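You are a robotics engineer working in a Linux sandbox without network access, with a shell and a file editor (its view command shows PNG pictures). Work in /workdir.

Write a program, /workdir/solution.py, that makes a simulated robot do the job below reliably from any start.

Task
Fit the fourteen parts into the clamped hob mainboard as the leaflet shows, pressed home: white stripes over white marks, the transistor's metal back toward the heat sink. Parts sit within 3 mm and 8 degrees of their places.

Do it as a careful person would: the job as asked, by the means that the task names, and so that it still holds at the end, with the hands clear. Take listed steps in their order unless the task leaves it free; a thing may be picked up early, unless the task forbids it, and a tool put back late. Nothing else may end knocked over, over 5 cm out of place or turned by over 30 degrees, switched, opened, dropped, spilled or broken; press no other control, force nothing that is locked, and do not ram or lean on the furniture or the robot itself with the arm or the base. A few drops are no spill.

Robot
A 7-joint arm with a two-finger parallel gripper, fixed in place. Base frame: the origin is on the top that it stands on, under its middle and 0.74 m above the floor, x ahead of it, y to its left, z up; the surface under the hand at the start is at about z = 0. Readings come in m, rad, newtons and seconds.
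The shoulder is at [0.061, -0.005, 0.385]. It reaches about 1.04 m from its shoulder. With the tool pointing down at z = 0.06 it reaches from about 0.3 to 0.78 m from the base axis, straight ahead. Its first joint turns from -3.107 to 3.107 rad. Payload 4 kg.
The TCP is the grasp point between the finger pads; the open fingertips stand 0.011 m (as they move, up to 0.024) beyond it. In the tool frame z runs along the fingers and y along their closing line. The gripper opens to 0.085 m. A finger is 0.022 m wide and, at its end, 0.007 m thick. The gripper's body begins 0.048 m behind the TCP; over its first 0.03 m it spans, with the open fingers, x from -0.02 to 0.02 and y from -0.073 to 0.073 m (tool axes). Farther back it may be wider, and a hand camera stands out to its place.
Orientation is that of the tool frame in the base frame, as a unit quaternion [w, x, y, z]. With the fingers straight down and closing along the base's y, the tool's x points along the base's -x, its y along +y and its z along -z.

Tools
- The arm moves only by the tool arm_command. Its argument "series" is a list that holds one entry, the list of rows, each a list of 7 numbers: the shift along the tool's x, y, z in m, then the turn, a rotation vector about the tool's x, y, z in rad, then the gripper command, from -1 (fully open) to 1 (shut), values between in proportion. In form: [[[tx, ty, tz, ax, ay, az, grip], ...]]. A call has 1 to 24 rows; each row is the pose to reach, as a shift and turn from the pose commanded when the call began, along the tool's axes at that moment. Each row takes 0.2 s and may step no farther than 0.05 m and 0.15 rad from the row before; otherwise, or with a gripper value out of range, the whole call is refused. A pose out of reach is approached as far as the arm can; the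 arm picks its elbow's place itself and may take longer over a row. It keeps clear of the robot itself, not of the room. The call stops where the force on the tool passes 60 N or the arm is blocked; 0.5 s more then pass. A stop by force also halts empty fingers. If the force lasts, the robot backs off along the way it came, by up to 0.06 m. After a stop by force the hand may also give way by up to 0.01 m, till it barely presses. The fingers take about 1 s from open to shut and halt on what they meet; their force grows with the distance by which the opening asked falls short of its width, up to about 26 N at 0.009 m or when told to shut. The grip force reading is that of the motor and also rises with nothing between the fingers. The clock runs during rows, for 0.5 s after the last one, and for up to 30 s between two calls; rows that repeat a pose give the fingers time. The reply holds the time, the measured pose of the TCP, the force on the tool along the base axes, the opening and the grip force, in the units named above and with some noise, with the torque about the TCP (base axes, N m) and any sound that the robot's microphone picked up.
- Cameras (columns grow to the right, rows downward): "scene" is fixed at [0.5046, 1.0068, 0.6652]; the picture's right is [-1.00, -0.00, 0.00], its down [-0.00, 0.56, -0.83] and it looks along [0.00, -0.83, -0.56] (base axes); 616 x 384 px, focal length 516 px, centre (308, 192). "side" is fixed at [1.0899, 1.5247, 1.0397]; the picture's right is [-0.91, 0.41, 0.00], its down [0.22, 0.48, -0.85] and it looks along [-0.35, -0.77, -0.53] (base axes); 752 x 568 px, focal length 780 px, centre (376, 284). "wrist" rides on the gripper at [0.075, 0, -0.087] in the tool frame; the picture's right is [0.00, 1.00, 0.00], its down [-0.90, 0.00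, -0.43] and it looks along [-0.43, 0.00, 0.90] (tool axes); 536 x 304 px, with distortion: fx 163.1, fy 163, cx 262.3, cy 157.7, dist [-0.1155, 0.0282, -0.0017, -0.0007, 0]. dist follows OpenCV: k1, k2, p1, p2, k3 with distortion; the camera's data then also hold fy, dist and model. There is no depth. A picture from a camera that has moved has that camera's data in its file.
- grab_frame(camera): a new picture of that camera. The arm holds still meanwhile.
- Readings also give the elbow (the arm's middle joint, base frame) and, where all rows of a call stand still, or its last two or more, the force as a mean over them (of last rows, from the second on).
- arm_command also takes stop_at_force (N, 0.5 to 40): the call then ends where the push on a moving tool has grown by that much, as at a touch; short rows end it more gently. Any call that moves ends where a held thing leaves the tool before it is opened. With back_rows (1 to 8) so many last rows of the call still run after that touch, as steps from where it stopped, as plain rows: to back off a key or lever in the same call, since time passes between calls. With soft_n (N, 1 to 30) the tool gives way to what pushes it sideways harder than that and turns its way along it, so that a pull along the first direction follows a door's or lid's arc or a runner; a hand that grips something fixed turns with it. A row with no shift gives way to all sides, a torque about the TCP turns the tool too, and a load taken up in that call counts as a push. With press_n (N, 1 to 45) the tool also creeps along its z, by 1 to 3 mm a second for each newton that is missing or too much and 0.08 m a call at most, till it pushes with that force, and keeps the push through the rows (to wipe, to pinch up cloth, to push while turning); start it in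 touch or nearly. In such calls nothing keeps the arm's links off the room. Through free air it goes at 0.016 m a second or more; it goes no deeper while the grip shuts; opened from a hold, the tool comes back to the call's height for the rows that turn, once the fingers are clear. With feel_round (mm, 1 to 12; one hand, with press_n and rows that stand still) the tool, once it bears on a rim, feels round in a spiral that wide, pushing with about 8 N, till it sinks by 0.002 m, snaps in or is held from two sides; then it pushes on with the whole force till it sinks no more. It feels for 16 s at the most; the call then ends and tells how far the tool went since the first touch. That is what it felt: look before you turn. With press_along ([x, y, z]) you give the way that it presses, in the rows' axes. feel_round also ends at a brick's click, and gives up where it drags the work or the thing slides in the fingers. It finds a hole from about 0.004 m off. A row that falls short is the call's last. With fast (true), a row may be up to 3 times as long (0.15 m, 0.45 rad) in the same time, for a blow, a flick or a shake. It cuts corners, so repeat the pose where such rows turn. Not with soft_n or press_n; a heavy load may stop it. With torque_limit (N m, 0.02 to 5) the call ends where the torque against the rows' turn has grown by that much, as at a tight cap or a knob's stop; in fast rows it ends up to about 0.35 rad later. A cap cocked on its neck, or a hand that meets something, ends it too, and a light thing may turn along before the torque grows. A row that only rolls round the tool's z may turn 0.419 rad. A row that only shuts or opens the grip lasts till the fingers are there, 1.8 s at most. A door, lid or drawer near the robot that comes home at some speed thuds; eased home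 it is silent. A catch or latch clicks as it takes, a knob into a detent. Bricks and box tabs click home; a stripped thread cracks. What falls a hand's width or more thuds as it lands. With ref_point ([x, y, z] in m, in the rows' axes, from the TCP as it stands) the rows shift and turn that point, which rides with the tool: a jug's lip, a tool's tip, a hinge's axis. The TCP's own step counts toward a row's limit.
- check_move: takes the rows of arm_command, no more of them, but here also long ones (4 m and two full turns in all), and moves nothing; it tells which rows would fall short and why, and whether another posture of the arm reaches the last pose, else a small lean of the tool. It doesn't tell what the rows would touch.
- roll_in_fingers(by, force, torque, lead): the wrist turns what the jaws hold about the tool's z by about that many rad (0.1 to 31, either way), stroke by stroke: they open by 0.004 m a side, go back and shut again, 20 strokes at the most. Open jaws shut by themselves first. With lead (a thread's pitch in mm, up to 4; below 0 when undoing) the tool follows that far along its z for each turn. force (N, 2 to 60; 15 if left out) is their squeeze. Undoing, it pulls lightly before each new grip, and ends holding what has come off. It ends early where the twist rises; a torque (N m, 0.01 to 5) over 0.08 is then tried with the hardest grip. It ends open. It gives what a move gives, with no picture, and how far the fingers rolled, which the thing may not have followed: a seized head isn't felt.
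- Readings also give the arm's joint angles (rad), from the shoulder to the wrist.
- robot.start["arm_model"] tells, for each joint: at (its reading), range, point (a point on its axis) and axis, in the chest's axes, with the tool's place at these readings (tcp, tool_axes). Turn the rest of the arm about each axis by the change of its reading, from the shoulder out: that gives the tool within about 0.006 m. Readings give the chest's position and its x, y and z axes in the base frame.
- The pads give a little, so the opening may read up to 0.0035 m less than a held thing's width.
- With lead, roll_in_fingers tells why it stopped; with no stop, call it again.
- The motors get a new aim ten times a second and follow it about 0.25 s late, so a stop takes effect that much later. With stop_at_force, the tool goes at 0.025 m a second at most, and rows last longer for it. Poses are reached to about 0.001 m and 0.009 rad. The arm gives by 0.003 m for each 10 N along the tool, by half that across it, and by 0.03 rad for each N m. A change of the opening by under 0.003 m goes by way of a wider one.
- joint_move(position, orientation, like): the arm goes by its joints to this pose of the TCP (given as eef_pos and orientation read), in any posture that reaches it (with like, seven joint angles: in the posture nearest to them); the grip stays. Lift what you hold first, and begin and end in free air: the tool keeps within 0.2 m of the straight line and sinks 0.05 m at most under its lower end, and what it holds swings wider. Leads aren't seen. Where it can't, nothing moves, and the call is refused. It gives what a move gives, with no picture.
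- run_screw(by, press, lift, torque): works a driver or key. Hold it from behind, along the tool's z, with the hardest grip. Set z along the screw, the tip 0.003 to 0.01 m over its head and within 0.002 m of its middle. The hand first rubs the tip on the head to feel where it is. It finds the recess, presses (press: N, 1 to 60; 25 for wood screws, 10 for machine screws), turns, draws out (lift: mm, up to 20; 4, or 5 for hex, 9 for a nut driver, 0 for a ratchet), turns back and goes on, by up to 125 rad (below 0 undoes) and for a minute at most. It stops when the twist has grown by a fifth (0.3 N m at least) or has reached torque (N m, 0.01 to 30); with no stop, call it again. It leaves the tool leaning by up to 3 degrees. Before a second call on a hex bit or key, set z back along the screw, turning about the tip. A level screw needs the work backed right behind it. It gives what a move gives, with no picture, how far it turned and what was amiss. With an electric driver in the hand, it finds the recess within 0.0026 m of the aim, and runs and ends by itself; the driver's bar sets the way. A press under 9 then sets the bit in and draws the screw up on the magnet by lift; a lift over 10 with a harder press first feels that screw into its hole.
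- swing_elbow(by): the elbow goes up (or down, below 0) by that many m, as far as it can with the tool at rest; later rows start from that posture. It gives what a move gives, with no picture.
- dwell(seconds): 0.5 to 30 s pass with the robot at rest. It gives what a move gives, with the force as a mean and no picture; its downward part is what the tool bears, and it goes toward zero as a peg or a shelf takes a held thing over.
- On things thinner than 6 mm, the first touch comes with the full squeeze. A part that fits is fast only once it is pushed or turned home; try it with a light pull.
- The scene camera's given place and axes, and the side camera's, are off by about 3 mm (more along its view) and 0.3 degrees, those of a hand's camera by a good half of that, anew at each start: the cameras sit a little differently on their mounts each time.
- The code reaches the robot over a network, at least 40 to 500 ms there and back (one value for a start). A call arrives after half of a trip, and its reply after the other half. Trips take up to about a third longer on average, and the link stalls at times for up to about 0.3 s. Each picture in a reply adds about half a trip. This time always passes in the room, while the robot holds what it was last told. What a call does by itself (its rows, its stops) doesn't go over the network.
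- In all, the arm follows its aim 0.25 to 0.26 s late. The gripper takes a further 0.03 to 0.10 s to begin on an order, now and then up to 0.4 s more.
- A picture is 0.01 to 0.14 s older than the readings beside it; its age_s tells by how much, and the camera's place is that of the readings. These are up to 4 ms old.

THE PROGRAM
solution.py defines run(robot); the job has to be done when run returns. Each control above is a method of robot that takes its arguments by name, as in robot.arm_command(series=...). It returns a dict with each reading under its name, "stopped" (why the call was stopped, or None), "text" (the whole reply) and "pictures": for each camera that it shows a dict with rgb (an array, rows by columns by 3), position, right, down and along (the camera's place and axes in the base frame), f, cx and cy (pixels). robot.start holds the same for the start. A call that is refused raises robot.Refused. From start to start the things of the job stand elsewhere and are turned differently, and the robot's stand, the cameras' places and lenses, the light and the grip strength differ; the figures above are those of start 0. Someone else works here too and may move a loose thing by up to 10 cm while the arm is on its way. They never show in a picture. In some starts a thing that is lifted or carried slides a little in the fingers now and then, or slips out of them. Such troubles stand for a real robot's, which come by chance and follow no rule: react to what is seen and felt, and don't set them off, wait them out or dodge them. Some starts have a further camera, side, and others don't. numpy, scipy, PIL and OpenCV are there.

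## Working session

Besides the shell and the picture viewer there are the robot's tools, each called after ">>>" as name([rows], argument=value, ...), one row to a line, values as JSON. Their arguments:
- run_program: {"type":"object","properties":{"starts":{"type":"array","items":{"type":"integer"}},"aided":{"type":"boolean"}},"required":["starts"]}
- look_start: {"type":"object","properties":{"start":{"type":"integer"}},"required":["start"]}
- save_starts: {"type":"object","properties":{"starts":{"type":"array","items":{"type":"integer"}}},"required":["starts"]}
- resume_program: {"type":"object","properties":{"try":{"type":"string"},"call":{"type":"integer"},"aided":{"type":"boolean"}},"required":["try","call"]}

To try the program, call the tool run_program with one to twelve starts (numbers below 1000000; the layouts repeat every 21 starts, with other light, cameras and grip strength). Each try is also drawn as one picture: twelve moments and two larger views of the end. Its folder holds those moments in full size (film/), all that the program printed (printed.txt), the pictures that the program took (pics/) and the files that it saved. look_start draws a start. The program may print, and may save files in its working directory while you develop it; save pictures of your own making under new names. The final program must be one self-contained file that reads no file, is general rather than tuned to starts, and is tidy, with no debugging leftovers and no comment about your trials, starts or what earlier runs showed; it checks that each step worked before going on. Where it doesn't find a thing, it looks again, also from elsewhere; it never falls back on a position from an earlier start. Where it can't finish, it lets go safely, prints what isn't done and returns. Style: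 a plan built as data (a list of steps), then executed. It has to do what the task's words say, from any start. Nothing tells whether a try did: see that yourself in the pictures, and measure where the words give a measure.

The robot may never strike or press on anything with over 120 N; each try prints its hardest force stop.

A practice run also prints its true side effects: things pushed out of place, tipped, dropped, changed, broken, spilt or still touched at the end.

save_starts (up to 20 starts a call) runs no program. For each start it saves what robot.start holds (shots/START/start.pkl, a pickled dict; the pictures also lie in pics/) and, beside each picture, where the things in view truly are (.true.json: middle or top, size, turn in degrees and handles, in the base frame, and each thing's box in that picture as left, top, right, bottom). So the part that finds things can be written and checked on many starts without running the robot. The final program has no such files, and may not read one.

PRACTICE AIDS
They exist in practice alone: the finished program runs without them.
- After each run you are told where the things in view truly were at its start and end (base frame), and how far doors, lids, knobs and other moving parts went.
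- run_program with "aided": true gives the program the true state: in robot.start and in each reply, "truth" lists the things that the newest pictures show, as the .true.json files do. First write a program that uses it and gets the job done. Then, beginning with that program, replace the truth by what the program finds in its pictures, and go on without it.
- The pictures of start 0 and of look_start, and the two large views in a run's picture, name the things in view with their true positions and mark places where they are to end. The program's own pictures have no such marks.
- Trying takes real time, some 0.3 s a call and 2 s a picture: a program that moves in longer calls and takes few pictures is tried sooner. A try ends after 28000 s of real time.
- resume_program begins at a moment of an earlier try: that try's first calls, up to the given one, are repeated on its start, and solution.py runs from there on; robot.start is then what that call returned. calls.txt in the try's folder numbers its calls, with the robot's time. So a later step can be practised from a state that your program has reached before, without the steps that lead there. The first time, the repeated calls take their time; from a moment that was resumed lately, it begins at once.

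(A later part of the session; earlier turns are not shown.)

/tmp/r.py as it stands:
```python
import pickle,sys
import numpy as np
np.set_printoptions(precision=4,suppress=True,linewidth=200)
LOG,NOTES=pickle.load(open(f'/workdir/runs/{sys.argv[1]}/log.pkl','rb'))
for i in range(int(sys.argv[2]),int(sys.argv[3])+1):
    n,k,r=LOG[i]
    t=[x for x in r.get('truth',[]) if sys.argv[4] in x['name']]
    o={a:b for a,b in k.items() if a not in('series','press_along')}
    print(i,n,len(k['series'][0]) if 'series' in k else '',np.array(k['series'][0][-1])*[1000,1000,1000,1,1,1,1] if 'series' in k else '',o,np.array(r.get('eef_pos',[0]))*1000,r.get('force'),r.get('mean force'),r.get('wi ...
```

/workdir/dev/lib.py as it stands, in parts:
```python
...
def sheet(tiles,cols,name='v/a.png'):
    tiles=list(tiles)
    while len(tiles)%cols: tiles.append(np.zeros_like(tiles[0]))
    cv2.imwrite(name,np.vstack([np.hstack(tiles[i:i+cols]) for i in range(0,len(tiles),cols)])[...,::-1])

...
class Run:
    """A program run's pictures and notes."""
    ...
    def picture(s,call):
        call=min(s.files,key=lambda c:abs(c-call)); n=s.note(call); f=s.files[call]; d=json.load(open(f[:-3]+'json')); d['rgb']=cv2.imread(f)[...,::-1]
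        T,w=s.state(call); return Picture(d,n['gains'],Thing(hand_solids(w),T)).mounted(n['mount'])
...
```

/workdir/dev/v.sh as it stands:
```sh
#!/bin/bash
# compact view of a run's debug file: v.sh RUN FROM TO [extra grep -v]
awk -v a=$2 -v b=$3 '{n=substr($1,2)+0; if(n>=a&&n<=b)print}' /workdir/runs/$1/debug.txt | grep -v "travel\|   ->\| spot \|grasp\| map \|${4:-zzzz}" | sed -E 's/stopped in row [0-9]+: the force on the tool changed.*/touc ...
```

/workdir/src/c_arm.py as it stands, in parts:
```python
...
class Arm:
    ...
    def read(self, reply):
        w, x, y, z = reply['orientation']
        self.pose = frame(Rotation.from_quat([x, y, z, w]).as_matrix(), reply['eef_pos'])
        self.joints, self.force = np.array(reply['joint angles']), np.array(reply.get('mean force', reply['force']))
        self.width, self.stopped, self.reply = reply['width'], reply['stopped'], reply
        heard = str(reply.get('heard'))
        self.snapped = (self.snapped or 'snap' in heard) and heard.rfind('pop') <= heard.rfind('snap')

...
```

```bash
cd /workdir && dev/v.sh 014_start14 0 830 "descend\|slide\|NO TRAVEL\|DETOUR\|NO VIEW\|hover\|touch\|firm" | head -130; grep " spot buzzer" runs/014_start14/debug.txt | cut -c1-250 | grep -v "\[\]"| head -20
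```

```text
#2 board 0.86 [ 0.177 -0.286 0.02 ]
#21 CAL [ 0.180 -0.281 0.02 ] [ 0.788 1.209 -3.054 -1.707 2.381 2.282] 0.7
#56 errors []
#56 SURVEY 138.8 10 [] 42
#73 inspect heat sink 3 (0.57,0.83,0.219,False,'at [-269,193.2,22] up [0,0,1] yaw -122','ERR [0,0.8,0] dyaw 0 tilt 0/0')
#73 move heat sink plug_in 12.2 4.0 0.028 0.004 [[0,-1,0],[-0.3,0,-1]] at [-56,42,36] up [0,0,1] yaw 180
#80 shut 0.027 0.028 [-0.062 0.510 -0.228 ] [ 0.06 -0.27 0.05]
#83 inhand heat sink [ 0.5 -0.6 -0.3] dyaw 0 tilt 0 toolz [-0. -0.3 -1. ] match 0.395
#101 inspect transistor 3 (0.58,0.41,0.086,False,'at [-296.4,6,24.5] up [0,0,1] yaw -14','ERR [0.6,-0.1,-0.5] dyaw -10 tilt 0/0')
#101 move transistor plug_in 11.7 3.5 0.016 0.004 [[1,0,0],[0,0,-1]] at [-82,23,30.5] up [0,0,1] yaw 0
#109 shut 0.016 0.016 [-0.987 -1.100 -0.734] [ 0.12 -0.26 1.17]
#112 inhand transistor [-0.1 0.3 -0.2] dyaw 9 tilt 1 toolz [ 0. 0. -1.] match 0.152
#131 inspect rectifier 3 (0.57,0.55,0.044,False,'at [273.6,-68.3,24] up [0,0,1] yaw 0','ERR [0.6,-0.3,0] dyaw 0 tilt 0/0')
#131 move rectifier plug_in 10.4 2.8 0.03 0.004 [[1,0,0],[0,-0.3,-1]] at [-36,23,30] up [0,0,1] yaw 0
#138 shut 0.029 0.03 [-0.567 0.047 0.015 ] [-0.03 -0.02 -0.17]
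#141 inhand rectifier [0. 0.1 0.5] dyaw -1 tilt 0 toolz [-0. -0.3 -1. ] match 0.532
#159 inspect black capacitor 3 (0.57,0.54,0.021,False,'at [378.8,156.1,8.5] up [0,1,0] yaw -173','ERR [-0.1,0.3,-0.5] dyaw 177 tilt 89/90')
#159 move black capacitor set_down 9.1 4.0 0.036 0.004 [[1,0,0],[0,-1,0]] at [255,105,8.5] up [0,1,0] yaw 90
#161 TROUBLE it has been moved
#170 inspect black capacitor 3 (0,-0.72,0.059,False,'at [424.8,196.8,18] up [-1,0,0] yaw -120','ERR [-105.3,-3.9,9] dyaw 230 tilt 89/90')
#170 TROUBLE it is not where it seemed to be
#185 inspect black capacitor 3 (0.57,0.55,0.012,False,'at [320.6,198.5,8.5] up [0,1,0] yaw -171','ERR [-0.1,-0.1,-0.5] dyaw 179 tilt 89/90')
#185 move black capacitor set_down 9.1 4.0 0.036 0.004 [[-1,0,0],[0,-1,0]] at [255,105,8.5] up [0,1,0] yaw 90
#192 shut 0.036 0.036 [-0.026 -0.548 -0.278] [-0.07 -0.03 0.43]
#194 STOP stopped in row 12: the held thing left the tool [-0.5,-0.1,0]
#194 SHORT [-1.96 0.89 -0.02 1.78 0. 0.48 -0.24] time: 553.1
eef_pos: [-0.108,-0.438,0.060]
orientation: [0.007,-0.459,0.888,-0.005]
force: [-0.5,-0.1,0]
wrist_torque: [-0.02,-0.01,0.03]
width: 0.0
joint angles: [-1.9
#196 TROUBLE it slipped out of the fingers
#212 inspect black capacitor 3 (0.51,0.54,0.022,False,'at [289.7,167.6,8.5] up [0,1,0] yaw 150','ERR [-0.2,0.4,-0.5] dyaw 178 tilt 89/90')
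#212 move black capacitor set_down 7.6 2.7 0.036 0.004 [[-1,0,0],[0,-0.9,-0.5]] at [255,105,8.5] up [0,1,0] yaw 90
#219 shut 0.036 0.036 [0.404 0.05 0.168] [0.07 0. 0.24]
#223 down [-0.020 0.333 -0.1 ] [-0.1 -0.7 0.3] touch
#233 inspect black capacitor 3 (0.53,0.54,0.024,False,'at [255.2,105.1,8.5] up [0,1,0] yaw 91','ERR [-0.1,-0.7,-0.5] dyaw 180 tilt 89/90')
#233 move black capacitor plug_in 9.5 3.4 0.036 0.004 [[-1,0,0],[0,-0.6,-0.8]] at [80,42,34] up [0,0,1] yaw 0
#241 shut 0.036 0.036 [-0.204 -0.305 -0.135] [ 0.01 0.08 -0.02]
#245 inhand black capacitor [ 0. 0.5 -0.5] dyaw 0 tilt 0 toolz [ 0. 0.6 -0.8] match 0.951
#264 inspect ring choke 3 (0.55,0.54,0.174,False,'at [-180.8,-157.6,8] up [0,-1,0] yaw -14','ERR [0.8,0.6,0] dyaw 180 tilt 89/90')
#264 move ring choke set_down 7.5 3.1 0.033 0.004 [[1,0,0],[0,1,0]] at [-285,-255,8] up [0,-1,0] yaw 0
#272 shut 0.033 0.033 [ 0.171 -0.129 0.023] [0. 0.1 0.11]
#276 down [ 0.858 -1.1 0. ] [ 0.4 -0.6 1.6] touch
#286 inspect ring choke 3 (0.52,0.53,0.157,False,'at [-286.5,-252.9,8] up [0,-1,0] yaw -1','ERR [0.9,-1.1,0] dyaw 178 tilt 89/90')
#286 move ring choke plug_in 9.0 2.8 0.033 0.004 [[1,0,0],[0,0.6,-0.8]] at [24,42,38] up [0,0,1] yaw 180
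#295 shut 0.032 0.033 [-0.407 -0.181 0.133] [-0.05 0.15 0.26]
#297 STOP stopped in row 13: the held thing left the tool [0.6,0,-0.1]
#297 SHORT [-0.09 1.03 0.82 1.9 -1.15 1.15 -0.7 ] time: 810.8
eef_pos: [0.430,-0.140,0.081]
orientation: [0.092,-0.405,0.894,0.166]
force: [0.6,0,-0.1]
wrist_torque: [0.01,-0.01,0]
width: 0.000
joint angles: [-0.093
#299 TROUBLE it slipped out of the fingers
#313 inspect ring choke 3 (0.49,0.52,0.078,False,'at [-267.1,-157.4,8] up [0,-1,0] yaw -31','ERR [-0.1,-1.1,0] dyaw 179 tilt 89/90')
#313 move ring choke set_down 5.6 0.8 0.033 0.004 [[1,0,0],[0,1,-0.3]] at [-265.1,-77.1,17.2] up [0,-0.74,0.67] yaw -5
#320 shut 0.033 0.033 [-0.448 -0.234 -0.493] [-0.18 -0.05 0.43]
#324 down [0.962 0.706 1.296] [-0.6 0. 1. ] touch
#334 inspect ring choke 3 (0.55,0.56,0.089,True,'at [-265.8,-77,18.1] up [0,-0.78,0.63] yaw -4','ERR [0.2,0.3,0.2] dyaw 179 tilt 50/50')
#334 move ring choke plug_in 11.4 3.3 0.033 0.004 [[-1,0,0],[0,0.1,-1]] at [24,42,38] up [0,0,1] yaw 180
#342 shut 0.032 0.033 [ 0.200 -0.760 0.360] [ 0.03 -0.09 -0.02]
#346 inhand ring choke [-0.6 -0.7 -0.3] dyaw 0 tilt 1 toolz [ 0. -0.1 -1. ] match None
#365 inspect transformer 3 (0.42,0.49,0.176,False,'at [7,90.6,16.5] up [0,0,1] yaw -131','ERR [0.1,-0.4,-0.5] dyaw 181 tilt 0/0')
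#365 move transformer plug_in 11.8 3.9 0.021 0.004 [[-1,0,0],[0,0.3,-1]] at [78,0,30.5] up [0,0,1] yaw 180
#372 shut 0.020 0.021 [-0.916 -0.348 -0.451] [-0.04 0.04 0.05]
#376 inhand transformer [ 0.4 -0.2 -0.2] dyaw 0 tilt 0 toolz [-0. -0.3 -1. ] match 0.337
#395 inspect grey capacitor 3 (0.68,0.73,0.014,False,'at [-423.9,-59.6,9.5] up [0,1,0] yaw 5','ERR [0.4,-0.5,-0.5] dyaw 179 tilt 89/90')
#395 move grey capacitor plug_in 9.8 3.4 0.032 0.004 [[1,0,0],[0,-0.7,-0.7]] at [20,0,35] up [0,0,1] yaw 0
#402 shut 0.032 0.032 [0.193 0.091 0.222] [-0.09 -0.18 -0.05]
#406 inhand grey capacitor [ 0.2 0.5 -3.5] dyaw 0 tilt 3 toolz [ 0. -0.7 -0.7] match -0.177
#423 inspect control card 3 (0.56,0.54,0.115,False,'at [293.4,-18.3,28] up [0,0,1] yaw 0','ERR [0.8,1.1,0] dyaw 0 tilt 0/0')
#423 move control card plug_in 12.1 4.0 0.04 0.004 [[1,0,0],[0,-0.3,-1]] at [-58,-6,34] up [0,0,1] yaw 0
#430 shut 0.039 0.04 [0.046 0.181 0.050] [ 0.01 0.06 -0.21]
#433 inhand control card [-0.5 0.3 -0.3] dyaw 0 tilt 0 toolz [ 0. -0.3 -1. ] match None
#450 inspect relay 3 (0.63,0.82,0.056,False,'at [61.1,104.1,8] up [0,1,0] yaw -3','ERR [0.8,0.1,0] dyaw 0 tilt 89/90')
#450 move relay set_down 8.3 3.9 0.019 0.004 [[1,0,0],[0,-1,0]] at [255,105,8] up [0,1,0] yaw 60
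#457 shut 0.018 0.019 [ 0.128 0.190 -0.507] [-0.1 0.08 0.2 ]
#461 down [ 0.210 -0.102 0.1 ] [ 0. 1.3 -0.6] touch
#472 inspect relay 3 (0.69,0.87,0.041,False,'at [254,105.4,8] up [0,1,0] yaw 58','ERR [0.6,0.4,0] dyaw -1 tilt 89/90')
#472 move relay plug_in 8.3 2.1 0.019 0.004 [[-1,0,0],[0,-0.6,-0.8]] at [4,-42,28] up [0,0,1] yaw 0
#480 shut 0.019 0.019 [-0.066 -0.643 0.355] [0.17 0.24 0.02]
#485 inhand relay [-0.2 2.7 0.8] dyaw 0 tilt 5 toolz [ 0. 0.6 -0.8] match 0.741
#490 pressed [-1. 0.4 4.2] [ 0.4 -0.6 7.8] 0.03 False
#513 pressed [ 0. -3.6 2.3] [-0.3 1. 7.3] -0.03 False
#530 top press 10 [ 0.9 -0.7 -0.1] [0. 0.8 7.1] True
#541 inspect yellow capacitor 3 (0.62,0.75,0.023,False,'at [-94.7,-124.1,6.5] up [0,1,0] yaw 32','ERR [-0.4,0.6,-0.5] dyaw 0 tilt 89/90')
#541 move yellow capacitor set_down 8.0 3.7 0.027 0.004 [[1,0,0],[0,-1,0.3]] at [255,105,6.5] up [0,1,0] yaw 60
#549 shut 0.027 0.027 [ 0.106 -0.057 0.990] [0.04 0.15 0.28]
#553 down [ 1.221 -0.430 -0.1 ] [ 0.6 -0.8 0. ] touch
#565 inspect yellow capacitor 3 (0.67,0.79,0.033,False,'at [253.3,105.6,6.5] up [0,1,0] yaw 59','ERR [0.3,0.2,-0.5] dyaw 0 tilt 89/90')
#565 move yellow capacitor plug_in 8.9 2.7 0.027 0.004 [[-1,0,0],[0,-0.6,-0.8]] at [-34,-42,31] up [0,0,1] yaw 0
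#572 shut 0.026 0.027 [-0.058 -0.391 -0.156] [0.12 0.13 0.69]
#577 inhand yellow capacitor [-0. 0.3 0.3] dyaw -1 tilt 0 toolz [-0. 0.6 -0.8] match 0.241
#593 inspect fuse 3 (0.6,0.67,0.669,False,'at [316,-51.4,17.2] up [0,0,1] yaw 140','ERR [1.2,0.8,0.1] dyaw 0 tilt 0/1')
#593 move fuse clip_in 11.7 4.1 0.006 0.004 [[0,-1,0],[0,0,-1]] at [-82,-42,33.3] up [0,0,1] yaw 0
#603 shut 0.006 0.006 [0.229 0.426 1.081] [-0.07 0.13 0.09]
#611 on clips [-0.056 -0.120 -0.4 ] [-0.9 0.4 0. ]
#620 top press 10 [ 0.3 -0.1 1.5] [-0.47 0.19 7.34] True
#631 inspect buzzer 3 (0.4,0.46,0,False,'at [175.6,55.7,13] up [0,0,1] yaw -56','ERR [0.6,0.6,0] dyaw 158 tilt 0/0')
#637 inspect buzzer 5 (0.42,0.45,0.002,False,'at [175.6,55.9,13] up [0,0,1] yaw -50','ERR [0.5,0.4,0] dyaw 164 tilt 0/0')
#637 TROUBLE it is not where it seemed to be
#656 inspect buzzer 3 (0.45,0.44,0.003,False,'at [175.4,56,13] up [0,0,1] yaw -90','ERR [0.7,0.3,0] dyaw 124 tilt 0/0')
#662 inspect buzzer 5 (0.44,0.43,0,False,'at [175.5,56,13] up [0,0,1] yaw -92','ERR [0.6,0.3,0] dyaw 122 tilt 0/0')
#662 TROUBLE it is not where it seemed to be
#714 errors [('buzzer','ERR [168.1,55.1,18] dyaw')]
#714 SURVEY 1885.5 10 [] 35
#723 inspect buzzer 3 (0.15,0.24,0.002,False,'at [9.2,-3,33.5] up [0.6,-0.14,0.79] yaw -60','ERR [166.5,61,21.1] dyaw 154 tilt 37/0')
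#728 inspect buzzer 5 None
#728 TROUBLE it is not where it seemed to be
#739 NOWAY 0
#743 NOWAY 0
#778 errors [('buzzer','ERR [-363.1,104.9,-2] dy')]
#778 SURVEY 2089.2 10 [] 12
#788 inspect buzzer 3 (0.3,0.49,0.001,False,'at [543.8,-47.8,10.6] up [0.03,-0.61,0.79] yaw -112','ERR [-365.9,103.7,-1.8] dyaw 102 tilt 37/0')
#793 inspect buzzer 5 (0.3,0.43,0.004,False,'at [544,-47.8,11.4] up [-0.17,-0.59,0.79] yaw 39','ERR [-368.7,106,-1] dyaw 254 tilt 37/0')
#793 move buzzer set_down 1.1 3.2 0.016 0.004 [[-1,0.3,0],[0.3,0.9,-0.4]] at [465,-75,8] up [-0.28,-0.96,0] yaw 43
#795 TROUBLE it has been moved
#804 inspect buzzer 3 (0.39,0.51,0,False,'at [573,-10.3,13.5] up [0.6,-0.15,0.79] yaw -18','ERR [-398.3,68,1.1] dyaw 196 tilt 37/0')
#810 inspect buzzer 5 (0.34,0.28,0.008,False,'at [573.8,-10.4,13.5] up [0.61,0.07,0.79] yaw -39','ERR [-399.3,68,1.2] dyaw 175 tilt 37/0')
#810 move buzzer set_down 5.9 2.5 0.016 0.004 [[0.1,-1,0],[-0.8,-0.1,-0.6]] at [465,-75,7.9] up [0.99,0.12,0] yaw -143
#815 early [ 0.615 -0.378 29.267] [-0.1 -0.3 0.5]
#816 TROUBLE the fingers met something
#824 inspect buzzer 3 (0.29,0.5,0.009,False,'at [594.9,-5.1,13.5] up [0.6,0.15,0.79] yaw 11','ERR [-420.3,60.8,1.1] dyaw 226 tilt 37/0')
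#824 TROUBLE the fingers find no hold on it
#824 NOWAY 5
#825 NOWAY 0
Traceback (most recent call last):
#56 spot buzzer [(0.24, 0.27, 0.19, 0.33, [0.176, 0.056])]
#644 spot buzzer [(0.12, 0.36, 0.09, 0.36, [0.176, 0.056])]
#714 spot buzzer [(0.13, 0.26, 0.14, 0.25, [0.009, 0.005]), (0.12, 0.04, 0.05, 0.14, [-0.137, 0.031]), (0.12, 0.11, 0.05, 0.12, [-0.122, 0.005])]
#778 spot buzzer [(0.12, 0.12, 0.07, 0.16, [-0.124, 0.01]), (0.1, 0.41, 0.09, 0.37, [0.539, -0.052])]
#969 spot buzzer [(0.22, 0.35, 0.24, 0.37, [0.181, 0.067]), (0.08, 0.0, 0.04, 0.14, [0.194, 0.003])]
```

```bash
cd /workdir && cat src/f_sight.py && cat src/b_parts.py
```

```text
# ---------------------------------------------------------------- finding a part's pose in pictures

def backdrop(colours, paints):
    """The likeness of these colours to the paints that are expected there or close by."""
    likely = np.zeros(paints.shape, np.float32)
    for paint in np.unique(paints):
        near = cv2.dilate((paints == paint).astype(np.uint8), np.ones((4, 4)))
        likely = np.maximum(likely, near * likeness(colours, paint) * (8 if paint in ('any', 'mirror') else 1))
    return likely + 2 * STRAY


class View:
    """What one picture says about a part near a place: for each of its paints, how much each pixel speaks for it."""

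    def __init__(self, picture, part, place, others):
        self.picture, self.part, self.eye = picture, part, picture.pose[:3, 3]
        ball = picture.project(place + (part.radius + 15 * MM) * 0.85 * lattice(*[(-1, 0, 1)] * 3))
        self.low = np.maximum(ball[ball[:, 0] > -100].min(0).astype(int), 0)
        high = ball.max(0).astype(int)
        self.window = np.s_[self.low[1]:high[1], self.low[0]:high[0]]
        self.depth, paints = picture.render(others, self.window)
        colours = picture.rgb[self.window]
        behind = backdrop(colours, paints)
        self.purity, self.strange = purities(colours, behind), 1 / (1 + (behind / 1.5) ** 2)
        level = np.log(colours + 25)
        glint = cv2.morphologyEx(level.min(-1), cv2.MORPH_TOPHAT, cv2.getStructuringElement(cv2.MORPH_ELLIPSE, (7, 7)))
        glint = np.tanh((glint - 0.1) / 0.2)
        slope = np.sqrt(sum((np.gradient(level, axis=axis) ** 2).mean(-1) for axis in (0, 1)))
        edge = np.log(0.3 + slope / 0.06)
        marks = {'pin': 5 * glint, 'ridge': 3 * glint, 'edge': edge, 'print': 1 + edge, 'any': 0 * edge,
                 'mirror': np.maximum(contrast(likeness(colours, 'metal'), behind + 3 * likeness(colours, 'black')), 0)}
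        layers = [marks[paint] if paint in marks else contrast(likeness(colours, paint), behind) for paint in part.paints]
        self.height = len(colours) + 2
        self.evidence = np.vstack([np.pad(layer, ((0, 2), (0, 0))) for layer in layers]).astype(np.float32)

    def shown(self, pose, surface):
        """The patches of the part's surface that it doesn't hide itself."""
        eye = apply(inverse(pose), self.eye).astype(np.float32)
        points, areas, paints = surface
        facing = np.flatnonzero(((eye - points) * areas).sum(1) > -0.1 * np.linalg.norm(eye) * np.linalg.norm(areas, axis=1))
        rays = points[facing] + 0.03 * MM * areas[facing] / np.linalg.norm(areas[facing], axis=1, keepdims=True) - eye
        hits = self.part.cast(eye, rays).min(0)
        keep = facing[(hits > 0.999) | ((rays * areas[facing]).sum(1) > 0)]
        return points[keep].T, areas[keep].T, paints[keep]

    def tally(self, poses, shown):
        """For each pose and patch: the evidence at its pixel, and how many pixels it covers in plain sight."""
        points, areas, paints = shown
        local = (inverse(self.picture.pose) @ poses).astype(np.float32)
        x, y, z = np.moveaxis(local[:, :3, :3] @ points + local[:, :3, 3:], 1, 0)
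        eyes = -np.einsum('kij,ki->kj', local[:, :3, :3], local[:, :3, 3])
        distance = np.sqrt(x * x + y * y + z * z)
        cover = np.maximum(eyes @ areas - (points * areas).sum(0), 0) / distance ** 3 * self.picture.focal[0] ** 2
        columns, rows = (np.float32(value - low) for value, low in zip(self.picture.pixels(x, y, z), self.low))
        cover *= cv2.remap(self.depth, columns, rows, cv2.INTER_NEAREST) > distance - 2 * MM
        return cv2.remap(self.evidence, columns, rows + np.float32(paints * self.height), cv2.INTER_LINEAR), cover

    def agreement(self, pose):
        """The pixels that bear out the part at this pose, and those that it would cover or leave unexplained round it."""
        depth, paints = self.picture.render([Thing(self.part.solids, pose)], self.window)
        covered = depth < self.depth
        core = covered & np.isin(paints, list(PAINTS))
        scale = self.picture.focal[0] / np.linalg.norm(self.eye - apply(pose, self.part.middle))
        away = cv2.distanceTransform(np.uint8(~covered), cv2.DIST_L2, 3)
        borne = sum(self.purity[paint][core & (paints == paint)].sum() for paint in np.unique(paints[core]))
        shine = self.purity['metal'][covered & (paints == 'mirror')].sum()
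        return borne + shine, shine + core.sum() + self.strange[(away > 1.5) & (away < 1.5 + 7 * MM * scale)].sum() + 15


def views_of(part, place, pictures, others, count):
    """Views from those pictures that show the place best."""
    def blur(picture):
        pixel = picture.project(place)
        if not (12 < pixel[0] < picture.rgb.shape[1] - 12 and 12 < pixel[1] < picture.rgb.shape[0] - 12):
            return np.inf
        x, y = pixel.astype(int)
        distance = np.linalg.norm(picture.pose[:3, 3] - place)
        depth = picture.render(others, np.s_[y - 4:y + 5:2, x - 4:x + 5:2])[0]
        return distance / picture.focal[0] if (depth > distance - 0.012).mean() > 0.5 else np.inf

    ranked = sorted(((blur(picture), i) for i, picture in enumerate(pictures)))
    return [View(pictures[i], part, place, others) for size, i in ranked[:count] if size < min(3 * ranked[0][0], 4 * MM)]


def resting(part, turns, places, level):
    """The part turned in these ways, with its middle over these places and its lowest point on this level."""
    poses = np.tile(np.eye(4), (len(turns), 1, 1))
    poses[:, :3, :3] = turns
    poses[:, :2, 3] = (places - turns @ part.middle)[:, :2]
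    poses[:, 2, 3] = level - (turns[:, 2] @ part.hull.T).min(1)
    return poses


def climb(part, pose, views, surface, free, strides):
    """Improve the pose on its level, tilting it or not; gives its score and the pose."""
    def scores(steps):
        spins, rolls = (Rotation.from_rotvec(way / part.radius).as_matrix() for way in (steps[:, 3:6], steps[:, 6:] * 3 * Z))
        poses = resting(part, spins @ pose[:3, :3] @ rolls, apply(pose, part.middle) + steps[:, :3], level)
        return poses, sum(np.einsum('kn,kn->k', *view.tally(poses, patches)) for view, patches in zip(views, shown))

    level = apply(pose, part.hull)[:, 2].min()
    for number, stride in enumerate(strides):
        if number % 4 == 0 or number == len(strides) - 1:
            shown = [view.shown(pose, surface) for view in views]
        axes = np.eye(7)[[0, 1, 5] + [3, 4] * free + [6] * bool(part.shape == 'can' and abs(pose[2, 2]) < 0.9)] * stride * MM
        _, (here, *around) = scores(np.vstack([0 * axes[:1], axes, -axes]))
        ahead, back = np.reshape(around, (2, -1))
        best = np.clip((ahead - back) / 2 / np.maximum(2 * here - ahead - back, np.abs(ahead - back).max() / 3 + 1e-6), -1.5, 1.5)
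        poses, values = scores(np.outer((0, 0.5, 1, 2), best @ axes))
        pose = poses[values.argmax()]
    return values.max(), pose


def difference(part, A, B):
    """The angle between two poses, but for turns that leave the part as it was."""
    if part.shape == 'rod':
        return np.arccos(min(abs(A[:3, 0] @ B[:3, 0]), 1))
    relative = A[:3, :3].T @ B[:3, :3]
    return min(np.arccos(np.clip((np.trace(turn(angle * DEG * Z) @ relative) - 1) / 2, -1, 1)) for angle in part.turns)


def lean_of(part, pose):
    """By how much the pose is off the nearest way of lying on a level surface."""
    up = pose[2, :3]
    if part.shape == 'rod':
        return np.arcsin(min(abs(up[0]), 1))
    if part.shape == 'can':
        return min(abs(np.arccos(np.clip(up[2], -1, 1)) - np.arccos(rest[2])) for rest in part.rests)
    return np.arccos(min(1, max(turn(angle * DEG * Z) @ rest @ up for rest in part.rests for angle in part.turns)))


def distinct(part, found, count, angle=25 * DEG):
    """The best of these (score, pose, free) that differ from one another."""
    kept = []
    for item in sorted(found, key=lambda item: -item[0]):
        if len(kept) < count and all(difference(part, item[1], other[1]) > angle or item[2] != other[2] for other in kept):
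            kept.append(item)
    return kept


def seeds(part, place, levels, leaning):
    """Ways in which the part may rest or lean near the place, as (pose, free)."""
    found = []
    for level, up in itertools.product(levels, part.rests):
        span = 180 if part.shape == 'rod' or abs(up[2]) > 0.99 and 180 in part.turns else 360
        turns = np.array([turn(yaw * DEG * Z) @ swing(up, Z) for yaw in range(0, span, 30)])
        for sunk in (0, PIN) if up[2] > 0.99 and level > PIN and len(part.pins) else (0,):
            found += [(pose, False) for pose in resting(part, turns, place, level - sunk)]
    turns = Rotation.random(150, random_state=0).as_matrix()
    return found + [(pose, True) for pose in resting(part, turns, place, min(levels)) if leaning]


def fit_of(pose, views):
    """From 0 to about 0.7: how well the part at this pose accounts for what the views show."""
    borne, claimed = np.sum([view.agreement(pose) for view in views], 0)
    return borne / claimed


@dataclass
class Estimate:
    pose: np.ndarray
    fit: float
    match: float
    lead: float
    leaning: bool

    @property
    def merit(self):
        return self.fit * (self.match + 0.3)


def estimate(part, place, views, levels, obstacles, thorough=True):
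    """The pose that explains the views best, the share of it that matches, and its lead over other poses."""
    def room(pose):
        return obstacles.distances(apply(pose, part.skin[part.skin[:, 2] >= 0])).min(initial=1) / MM

    def improve(items, surface, strides, count):
        better = []
        for _, pose, free in items:
            score, pose = climb(part, pose, views, surface, free, strides)
            doubt = 0.02 * max(-room(pose) - 2.5, 0) + free * (0.04 + min(0.03 * max(room(pose) - 2, 0), 0.15))
            doubt += 0.15 * (pose[2, 2] < -0.9 and part.size[1] < 6 * MM)
            if not free or lean_of(part, pose) > 6 * DEG:
                better.append((score - doubt * abs(score), pose, free))
        return distinct(part, better, count)

    starts = seeds(part, place, levels, thorough and obstacles.distances(place[None]).min() < part.radius + 8 * MM)
    found = sorted(((*climb(part, pose, views[:3], part.coarse, False, (3,)), free) for pose, free in starts), key=lambda item: -item[0])
    level, leaning = (distinct(part, [item for item in found if item[2] == free], count, 15 * DEG)
                      for free, count in ((False, 30 if thorough else 8), (True, 14)))
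    known = [(0, part.pose, bool(lean_of(part, part.pose) > 6 * DEG))] if thorough and part.pose is not None else []
    found = improve(level + leaning + [item for item in known if item[2]], part.coarse, (3, 2, 2, 1), 12 if thorough else 2)
    hops = [(0, pose @ frame(at=X * way * part.size[0] / 12), free) for _, pose, free in found[:2] for way in (-1, 1)]
    found = improve(found + hops * ('ridge' in part.paints), part.fine, (1.5, 1, 1, 0.5, 0.5), 6)
    if thorough:
        found = improve(found + [(0, pose, True) for _, pose, free in found[:2] if not free], part.fine, (1, 1, 0.7, 0.5, 0.3, 0.3), 8)
    score, pose, free = found[0]
    cover = sum(view.tally(pose[None], view.shown(pose, part.fine))[1].sum() for view in views)
    rival = max([other[0] for other in found if difference(part, pose, other[1]) > 25 * DEG], default=0)
    return Estimate(pose, fit_of(pose, views) / max(-room(pose) / 5, 1), score / (cover + 1), (score - rival) / (cover + 1), free)


# ---------------------------------------------------------------- what things look like, in mm

PIN = 6 * MM
BOARD_SIZE = np.array([216, 133]) * MM
BOARD_TOP = 20 * MM
FOAM_SIZE = np.array([190, 146]) * MM
FOAM_TOP = 14 * MM
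LEAFLET_FOOT = np.array([420, 193]) * MM
LEAFLET_SLANT = 27 * DEG
SHARP = ('black', 'brown', 'grey', 'white', 'yellow', 'green', 'blue', 'purple', 'mirror')


class Solid:
    """A convex prism of one paint: an outline across one axis, and its ends along that axis."""

    def __init__(self, paint, outline, low, high, axis=2):
        self.paint, self.ends = paint, np.array([low, high]) * MM
        self.outline = np.array(outline, float) * MM
        self.axes = np.eye(3)[[i for i in range(3) if i != axis] + [axis]]
        self.edges = np.roll(self.outline, -1, 0) - self.outline
        self.out = np.array([unit(edge[::-1] * (1, -1)) for edge in self.edges])
        self.out *= np.sign(self.out[0] @ (self.outline[0] - self.outline.mean(0)))
        self.normals = np.vstack([np.c_[self.out, 0 * self.out[:, 0]], -Z, Z]) @ self.axes
        self.offsets = np.r_[(self.out * self.outline).sum(1), self.ends * (-1, 1)]
        self.corners = np.array([(*corner, end) for corner in self.outline for end in self.ends]) @ self.axes

    def patches(self, step):
        """Small pieces of the faces, and strips along their edges, as rows of middle and normal times area."""
        def spread(low, high):
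            count = max(1, round(abs(high - low) / step))
            return low + (high - low) * (np.arange(count) + 0.5) / count

        def rows(flat, heights, normal, area):
            points = np.array([(*point, height) for point in flat for height in heights])
            return np.c_[points @ self.axes, np.tile(normal @ self.axes * area / len(points), (len(points), 1))]

        cap = lattice(*map(spread, self.outline.min(0), self.outline.max(0)))
        cap = cap[(cap @ self.out.T <= self.offsets[:-2]).all(1)]
        lids, heights, tall = list(zip(self.ends[:, None], (-Z, Z))), spread(*self.ends), np.ptp(self.ends)
        faces, strips = [rows(cap, end, way, cv2.contourArea(np.float32(self.outline))) for end, way in lids], []
        for i, (corner, edge) in enumerate(zip(self.outline, self.edges)):
            length, out = np.linalg.norm(edge), np.r_[self.out[i], 0]
            line = corner + np.outer(spread(0, length), edge / length)
            faces.append(rows(line, heights, out, length * tall))
            strips += [rows(line, end, normal, length * MM) for end, way in lids for normal in (way, out)]
            if self.out[i] @ self.out[i - 1] < 0.8:
                strips += [rows([corner], heights, np.r_[self.out[k], 0], tall * MM) for k in (i, i - 1)]
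        return [(self.paint, np.vstack(faces))] + [('edge', np.vstack(strips))] * (self.paint in SHARP)


def block(paint, length, width, low, high, x=0, y=0):
    return Solid(paint, np.array([(-1, -1), (1, -1), (1, 1), (-1, 1)]) * (length / 2, width / 2) + (x, y), low, high)


def arc(radius, start=0, end=337.5, count=16):
    angles = np.linspace(start, end, count) * DEG
    return radius * np.c_[np.cos(angles), np.sin(angles)]


class Thing:
    """Solids that move together."""

    def __init__(self, solids, pose=None):
        self.solids, self.pose = solids, pose
        self.normals = np.vstack([solid.normals for solid in solids]).astype(np.float32)
        self.offsets = np.concatenate([solid.offsets for solid in solids]).astype(np.float32)
        self.starts = np.cumsum([0] + [len(solid.offsets) for solid in solids[:-1]])
        self.corners = np.vstack([solid.corners for solid in solids])
        self.centre = (self.corners.min(0) + self.corners.max(0)) / 2
        self.radius = np.linalg.norm(self.corners - self.centre, axis=1).max()

    def cast(self, eye, rays):
        """For rays from the eye, in the thing's own frame: how far along each it is met, by each solid."""
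        along = self.normals @ rays.T.astype(np.float32) + np.float32(1e-12)
        reach = (self.offsets - self.normals @ eye.astype(np.float32))[:, None] / along
        enter = np.maximum.reduceat(np.where(along < 0, reach, -np.inf), self.starts)
        leave = np.minimum.reduceat(np.where(along < 0, np.inf, reach), self.starts)
        return np.where((enter < leave) & (enter > 0), enter, np.inf)

    def boxes(self):
        bounds = [(solid.corners.min(0), solid.corners.max(0)) for solid in self.solids]
        return [(self.pose @ frame(at=(low + high) / 2), (high - low) / 2) for low, high in bounds]


class Part(Thing):
    """A part's own frame has its origin under the body's middle, z up and x along the board when it is fitted."""

    def __init__(self, name, seat, pins, solids, shape='box', turns=(0, 180), stands=False):
        self.name, self.shape, self.turns, self.stands = name, shape, turns, stands
        self.fitted, self.doubted, self.lost_at = False, False, None
        self.missed, self.failed, self.rested = [], [], []
        self.lead = 0.03 if turns == (0,) else 0.008
        self.seat = np.r_[np.array(seat) * MM, 0]
        body = np.vstack([solid.corners for solid in solids])
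        self.size = np.r_[2 * np.abs(body[:, :2]).max(0), body[:, 2].max()]
        self.middle = Z * self.size[2] / 2
        pins = [np.append(pin, 0)[:2] for pin in pins]
        self.pins = np.array([(*pin, 0) for pin in pins]).reshape(-1, 3) * MM
        super().__init__(solids + [block('pin', 0.6, 0.6, -PIN / MM, -0.5, *pin) for pin in pins])
        self.paints = sorted({'edge'} | {solid.paint for solid in self.solids})
        self.fine, self.coarse = self.surface(self.radius / 14), self.surface(self.radius / 6)
        areas = np.bincount(self.fine[2], np.linalg.norm(self.fine[1], axis=1), len(self.paints))
        weights = {paint: area * (1 if paint == 'black' else 3) for area, paint in zip(areas, self.paints) if paint in PAINTS}
        self.telling = [max(weights, key=weights.get)] + ['metal'] * ('mirror' in self.paints)
        self.hull = self.corners[ConvexHull(self.corners).vertices]
        self.skin = np.vstack([self.coarse[0][::4], self.hull])
        self.rests = self.balances()

    def boxes(self):
        return [(self.pose @ frame(at=self.middle), self.size / 2)]

    def lose(self, place):
        self.pose, self.fitted, self.lost_at = None, False, place

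    def balances(self):
        """The directions in the part's frame that may point up when it lies still on a level surface."""
        planes = ConvexHull(self.hull).equations
        normals, heights = planes[:, :3], -planes[:, :3] @ self.middle - planes[:, 3]
        steady = ((normals * heights[:, None]) @ normals.T - heights < 1e-5).all(1)
        ups = [Z] if self.shape == 'rod' else [Z, -Z, Y, X] if self.shape == 'can' else [Z, -Z]
        for up in -normals[steady][np.argsort(heights[steady])] if self.shape != 'rod' else ():
            if abs(up[2]) < 0.95 and all((turn(angle * DEG * Z) @ up) @ other < 0.9 for angle in self.turns for other in ups[2:]):
                ups.append(up)
        return ups

    def surface(self, step):
        """The middles, the normals times the areas, and the paints' numbers of patches that cover the part."""
        patches = [item for solid in self.solids for item in solid.patches(step)]
        paints = np.concatenate([[self.paints.index(paint)] * len(rows) for paint, rows in patches])
        points, areas = np.hsplit(np.vstack([rows for _, rows in patches]).astype(np.float32), 2)
        outside = points + 0.02 * MM * areas / np.linalg.norm(areas, axis=1, keepdims=True)
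        bare = np.maximum.reduceat(outside @ self.normals.T - self.offsets, self.starts, 1).min(1) > 0
        return points[bare], areas[bare], paints[bare]


def printed_box(paint, length, width, height):
    return [block(paint, length, width, 0, height), block('print', 0.65 * length, 4.5, height - 0.1, height + 0.05)]


def can_capacitor(paint, radius, height):
    stripe = np.vstack([arc(radius + 0.3, 148, 212, 4), [(-0.62 * radius, -0.3 * radius), (-0.62 * radius, 0.3 * radius)]])
    return [Solid(paint, arc(radius), 0, height), Solid('white', stripe, 3, height + 0.05),
            Solid('any', arc(0.6 * radius), 1, height + 0.1)]


def parts_list():
    """The parts in the leaflet's order, with their seats on the board."""
    return [
        Part('heat sink', (-56, 42), (-28, 28),
             [block('metal', 80, 28, 0, 5)] + [block(*fin, x) for x in np.linspace(-39.2, 39.2, 13)
                                               for fin in (('metal', 1.6, 27.8, 4, 31.9), ('ridge', 0.8, 28, 5, 32))], stands=True),
        Part('transistor', (-82, 23), (-5.4, 0, 5.4),
             [block('black', 16, 3.6, 0, 21, y=-0.7), block('mirror', 15.5, 1.4, 0, 20.9, y=1.8), block('ridge', 15, 0.6, 20, 21, y=1.8)], turns=(0,)),
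        Part('rectifier', (-36, 23), (-12.5, -2.5, 5, 12.5),
             [Solid('brown', [(-15, 0), (15, 0), (15, 20), (-10, 20), (-15, 15)], -2.5, 2.5, 1)], turns=(0,)),
        Part('black capacitor', (80, 42), (-15, 15), printed_box('black', 36, 17, 28)),
        Part('ring choke', (24, 42), (-8, 8),
             [block('black', 26, 14, 0, 3), Solid('copper', arc(16.5) + (0, 19.5), -4.5, 4.5, 1),
              Solid('copper', arc(13.5) + (0, 19.5), -7.9, 7.9, 1), Solid('any', arc(7) + (0, 19.5), -8, 8, 1)], 'ring'),
        Part('transformer', (78, 0), ((-6, -6), (6, -6), (-6, 6), (6, 6)),
             [block('black', 17, 17, 0, 2), block('black', 21, 7, 2, 21), block('red', 13.5, 19, 3.5, 18)], stands=True),
        Part('grey capacitor', (20, 0), (-13, 13), printed_box('grey', 32, 19, 30)),
        Part('control card', (-58, -6), (-12, 5, 12),
             [block('black', 30, 4, 0, 4), block('green', 40, 1.6, 4, 28), block('black', 18, 2, 11, 21, -5, -1.8),
              block('any', 10, 0.4, 9, 23, 11, -1)], turns=(0,)),
        Part('relay', (4, -42), (-6, 6), printed_box('white', 19, 16, 16)),
        Part('yellow capacitor', (-34, -42), (-10.5, 10.5), printed_box('yellow', 27, 13, 22)),
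        Part('fuse', (-82, -42), (), [Solid(paint, arc(3.15, 0, 330, 12) + (0, 3.15), low, high, 0) for paint, low, high in
                                      (('metal', -16, -10), ('white', -10, 10), ('metal', 10, 16))], 'rod'),
        Part('buzzer', (93, -42), (-5, 5), [Solid('black', arc(8), 0, 14), Solid('brass', arc(1.9), 1, 14.05)], 'can'),
        Part('purple can', (64, -42), (-2.5, 2.5), can_capacitor('purple', 6, 21), 'can', turns=(0,)),
        Part('blue can', (36, -42), (-3.75, 3.75), can_capacitor('blue', 7.5, 25), 'can', turns=(0,)),
    ]


def board_solids():
    return [block('slate', 253, 147, -20, -1.5), block('orange', 216, 133, -2, 0),
            *[block('any', 14, 14, -2, 3, x) for x in (-112, 112)], *[block('any', 7, 10, 0, 11, x, -42) for x in (-94, -70)],
            block('white', 9, 18, -1, 0.05, 29, -42), block('white', 8, 16, -1, 0.05, 58, -42)]


def foam_solids():
    length, width = FOAM_SIZE / MM
    return [block('pink', length, width, -2, 0), block('shade', length + 1, width + 1, -FOAM_TOP / MM, -1)]


def leaflet_solids():
    """A block whose front is the leaflet's slanting face."""
    return [block('any', LEAFLET_FOOT[0] / MM + 4, 174, 0, 302, y=84)]


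def stand_solids():
    return [block('any', 220, 360, -5, 105, 20, 45), block('any', 120, 120, 0, 500, 60), block('any', 220, 220, 0, 60)]


def hand_solids(width):
    """Generous bounds of what the hand hides from its camera."""
    tip, inner = fingertip(width) / MM, width / 2 / MM
    fingers = [block('any', length, thick + 1, tip - 40, tip - short, y=side * (inner + back + thick / 2))
               for side in (-1, 1) for length, thick, back, short in ((23, 7, 0, -0.5), (16, 7, 7, 6))]
    return fingers + [Solid('any', [(-inner - 17, tip - 33), (inner + 17, tip - 33), (85, -66), (85, -80), (-85, -80), (-85, -66)],
                            -20, 20, 0)]
```

```bash
cd /workdir && cat > /tmp/np.py <<'EOF'
exec(open('/workdir/dev/lib.py').read())
R=Run(sys.argv[1]); a,b=int(sys.argv[2]),int(sys.argv[3])
cs=[c for c in R.files if a<=c<=b]; print(cs)
sheet([np.clip(255*(R.picture(c).rgb/200).clip(0)**0.75,0,255).astype(np.uint8) for c in cs[:6]],2)
EOF
python3 /tmp/np.py 014_start6 667 686; python3 /tmp/r.py 014_start6 664 669 fuse
```

```text
[672, 675, 677, 679, 682, 685]
664 arm_command 2 [0. 0. 0. 0. 0. 0. 1.] {} [ -61.1 -419.    26.5] [-0.4, 0.3, 0.7] [0.05, -0.18, -0.04] 0.0062 None None [([-0.062, -0.419, 0.003], 15, -36.0)]
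665 arm_command 2 [  0.       0.     -14.7587   0.       0.       0.       1.    ] {} [ -60.9 -419.1   41.8] [0.1, -0.3, -0.5] None 0.0062 None None [([-0.062, -0.419, 0.018], 15, -36.0)]
666 arm_command 22 [-224.4325  325.0337  -27.005    -0.0014   -0.0043   -0.6344    1.    ] {} [ 313.1 -288.6   69.3] [-0.9, -0.5, -0.9] None 0.0 None stopped in row 22: the held thing left the tool; t [([0.313, -0.292, 0.033], 11, 11.0)]
667 arm_command 1 [0.     0.     0.     0.     0.     0.     0.5294] {} [ 313.1 -288.7   69.4] [0.0, 0.6, 0.2] [-0.5, 0.02, 0.05] 0.02 None None [([0.313, -0.292, 0.033], 11, 11.0)]
668 arm_command 3 [ -0.2     -0.0002 -19.999    0.       0.       0.       0.5294] {} [ 313.4 -288.2   90.2] [0.3, 0.0, 1.0] None 0.02 None None [([0.313, -0.292, 0.033], 11, 11.0)]
669 arm_command 21 [-121.6516   45.6989  -20.6231    0.1481    0.2396   -1.17      0.5294] {} [ 436.3 -242.4  111.7] [0.5, 0.0, 0.3] [0.02, -0.13, -0.01] 0.02 None None [([0.313, -0.292, 0.033], 11, 11.0)]
```

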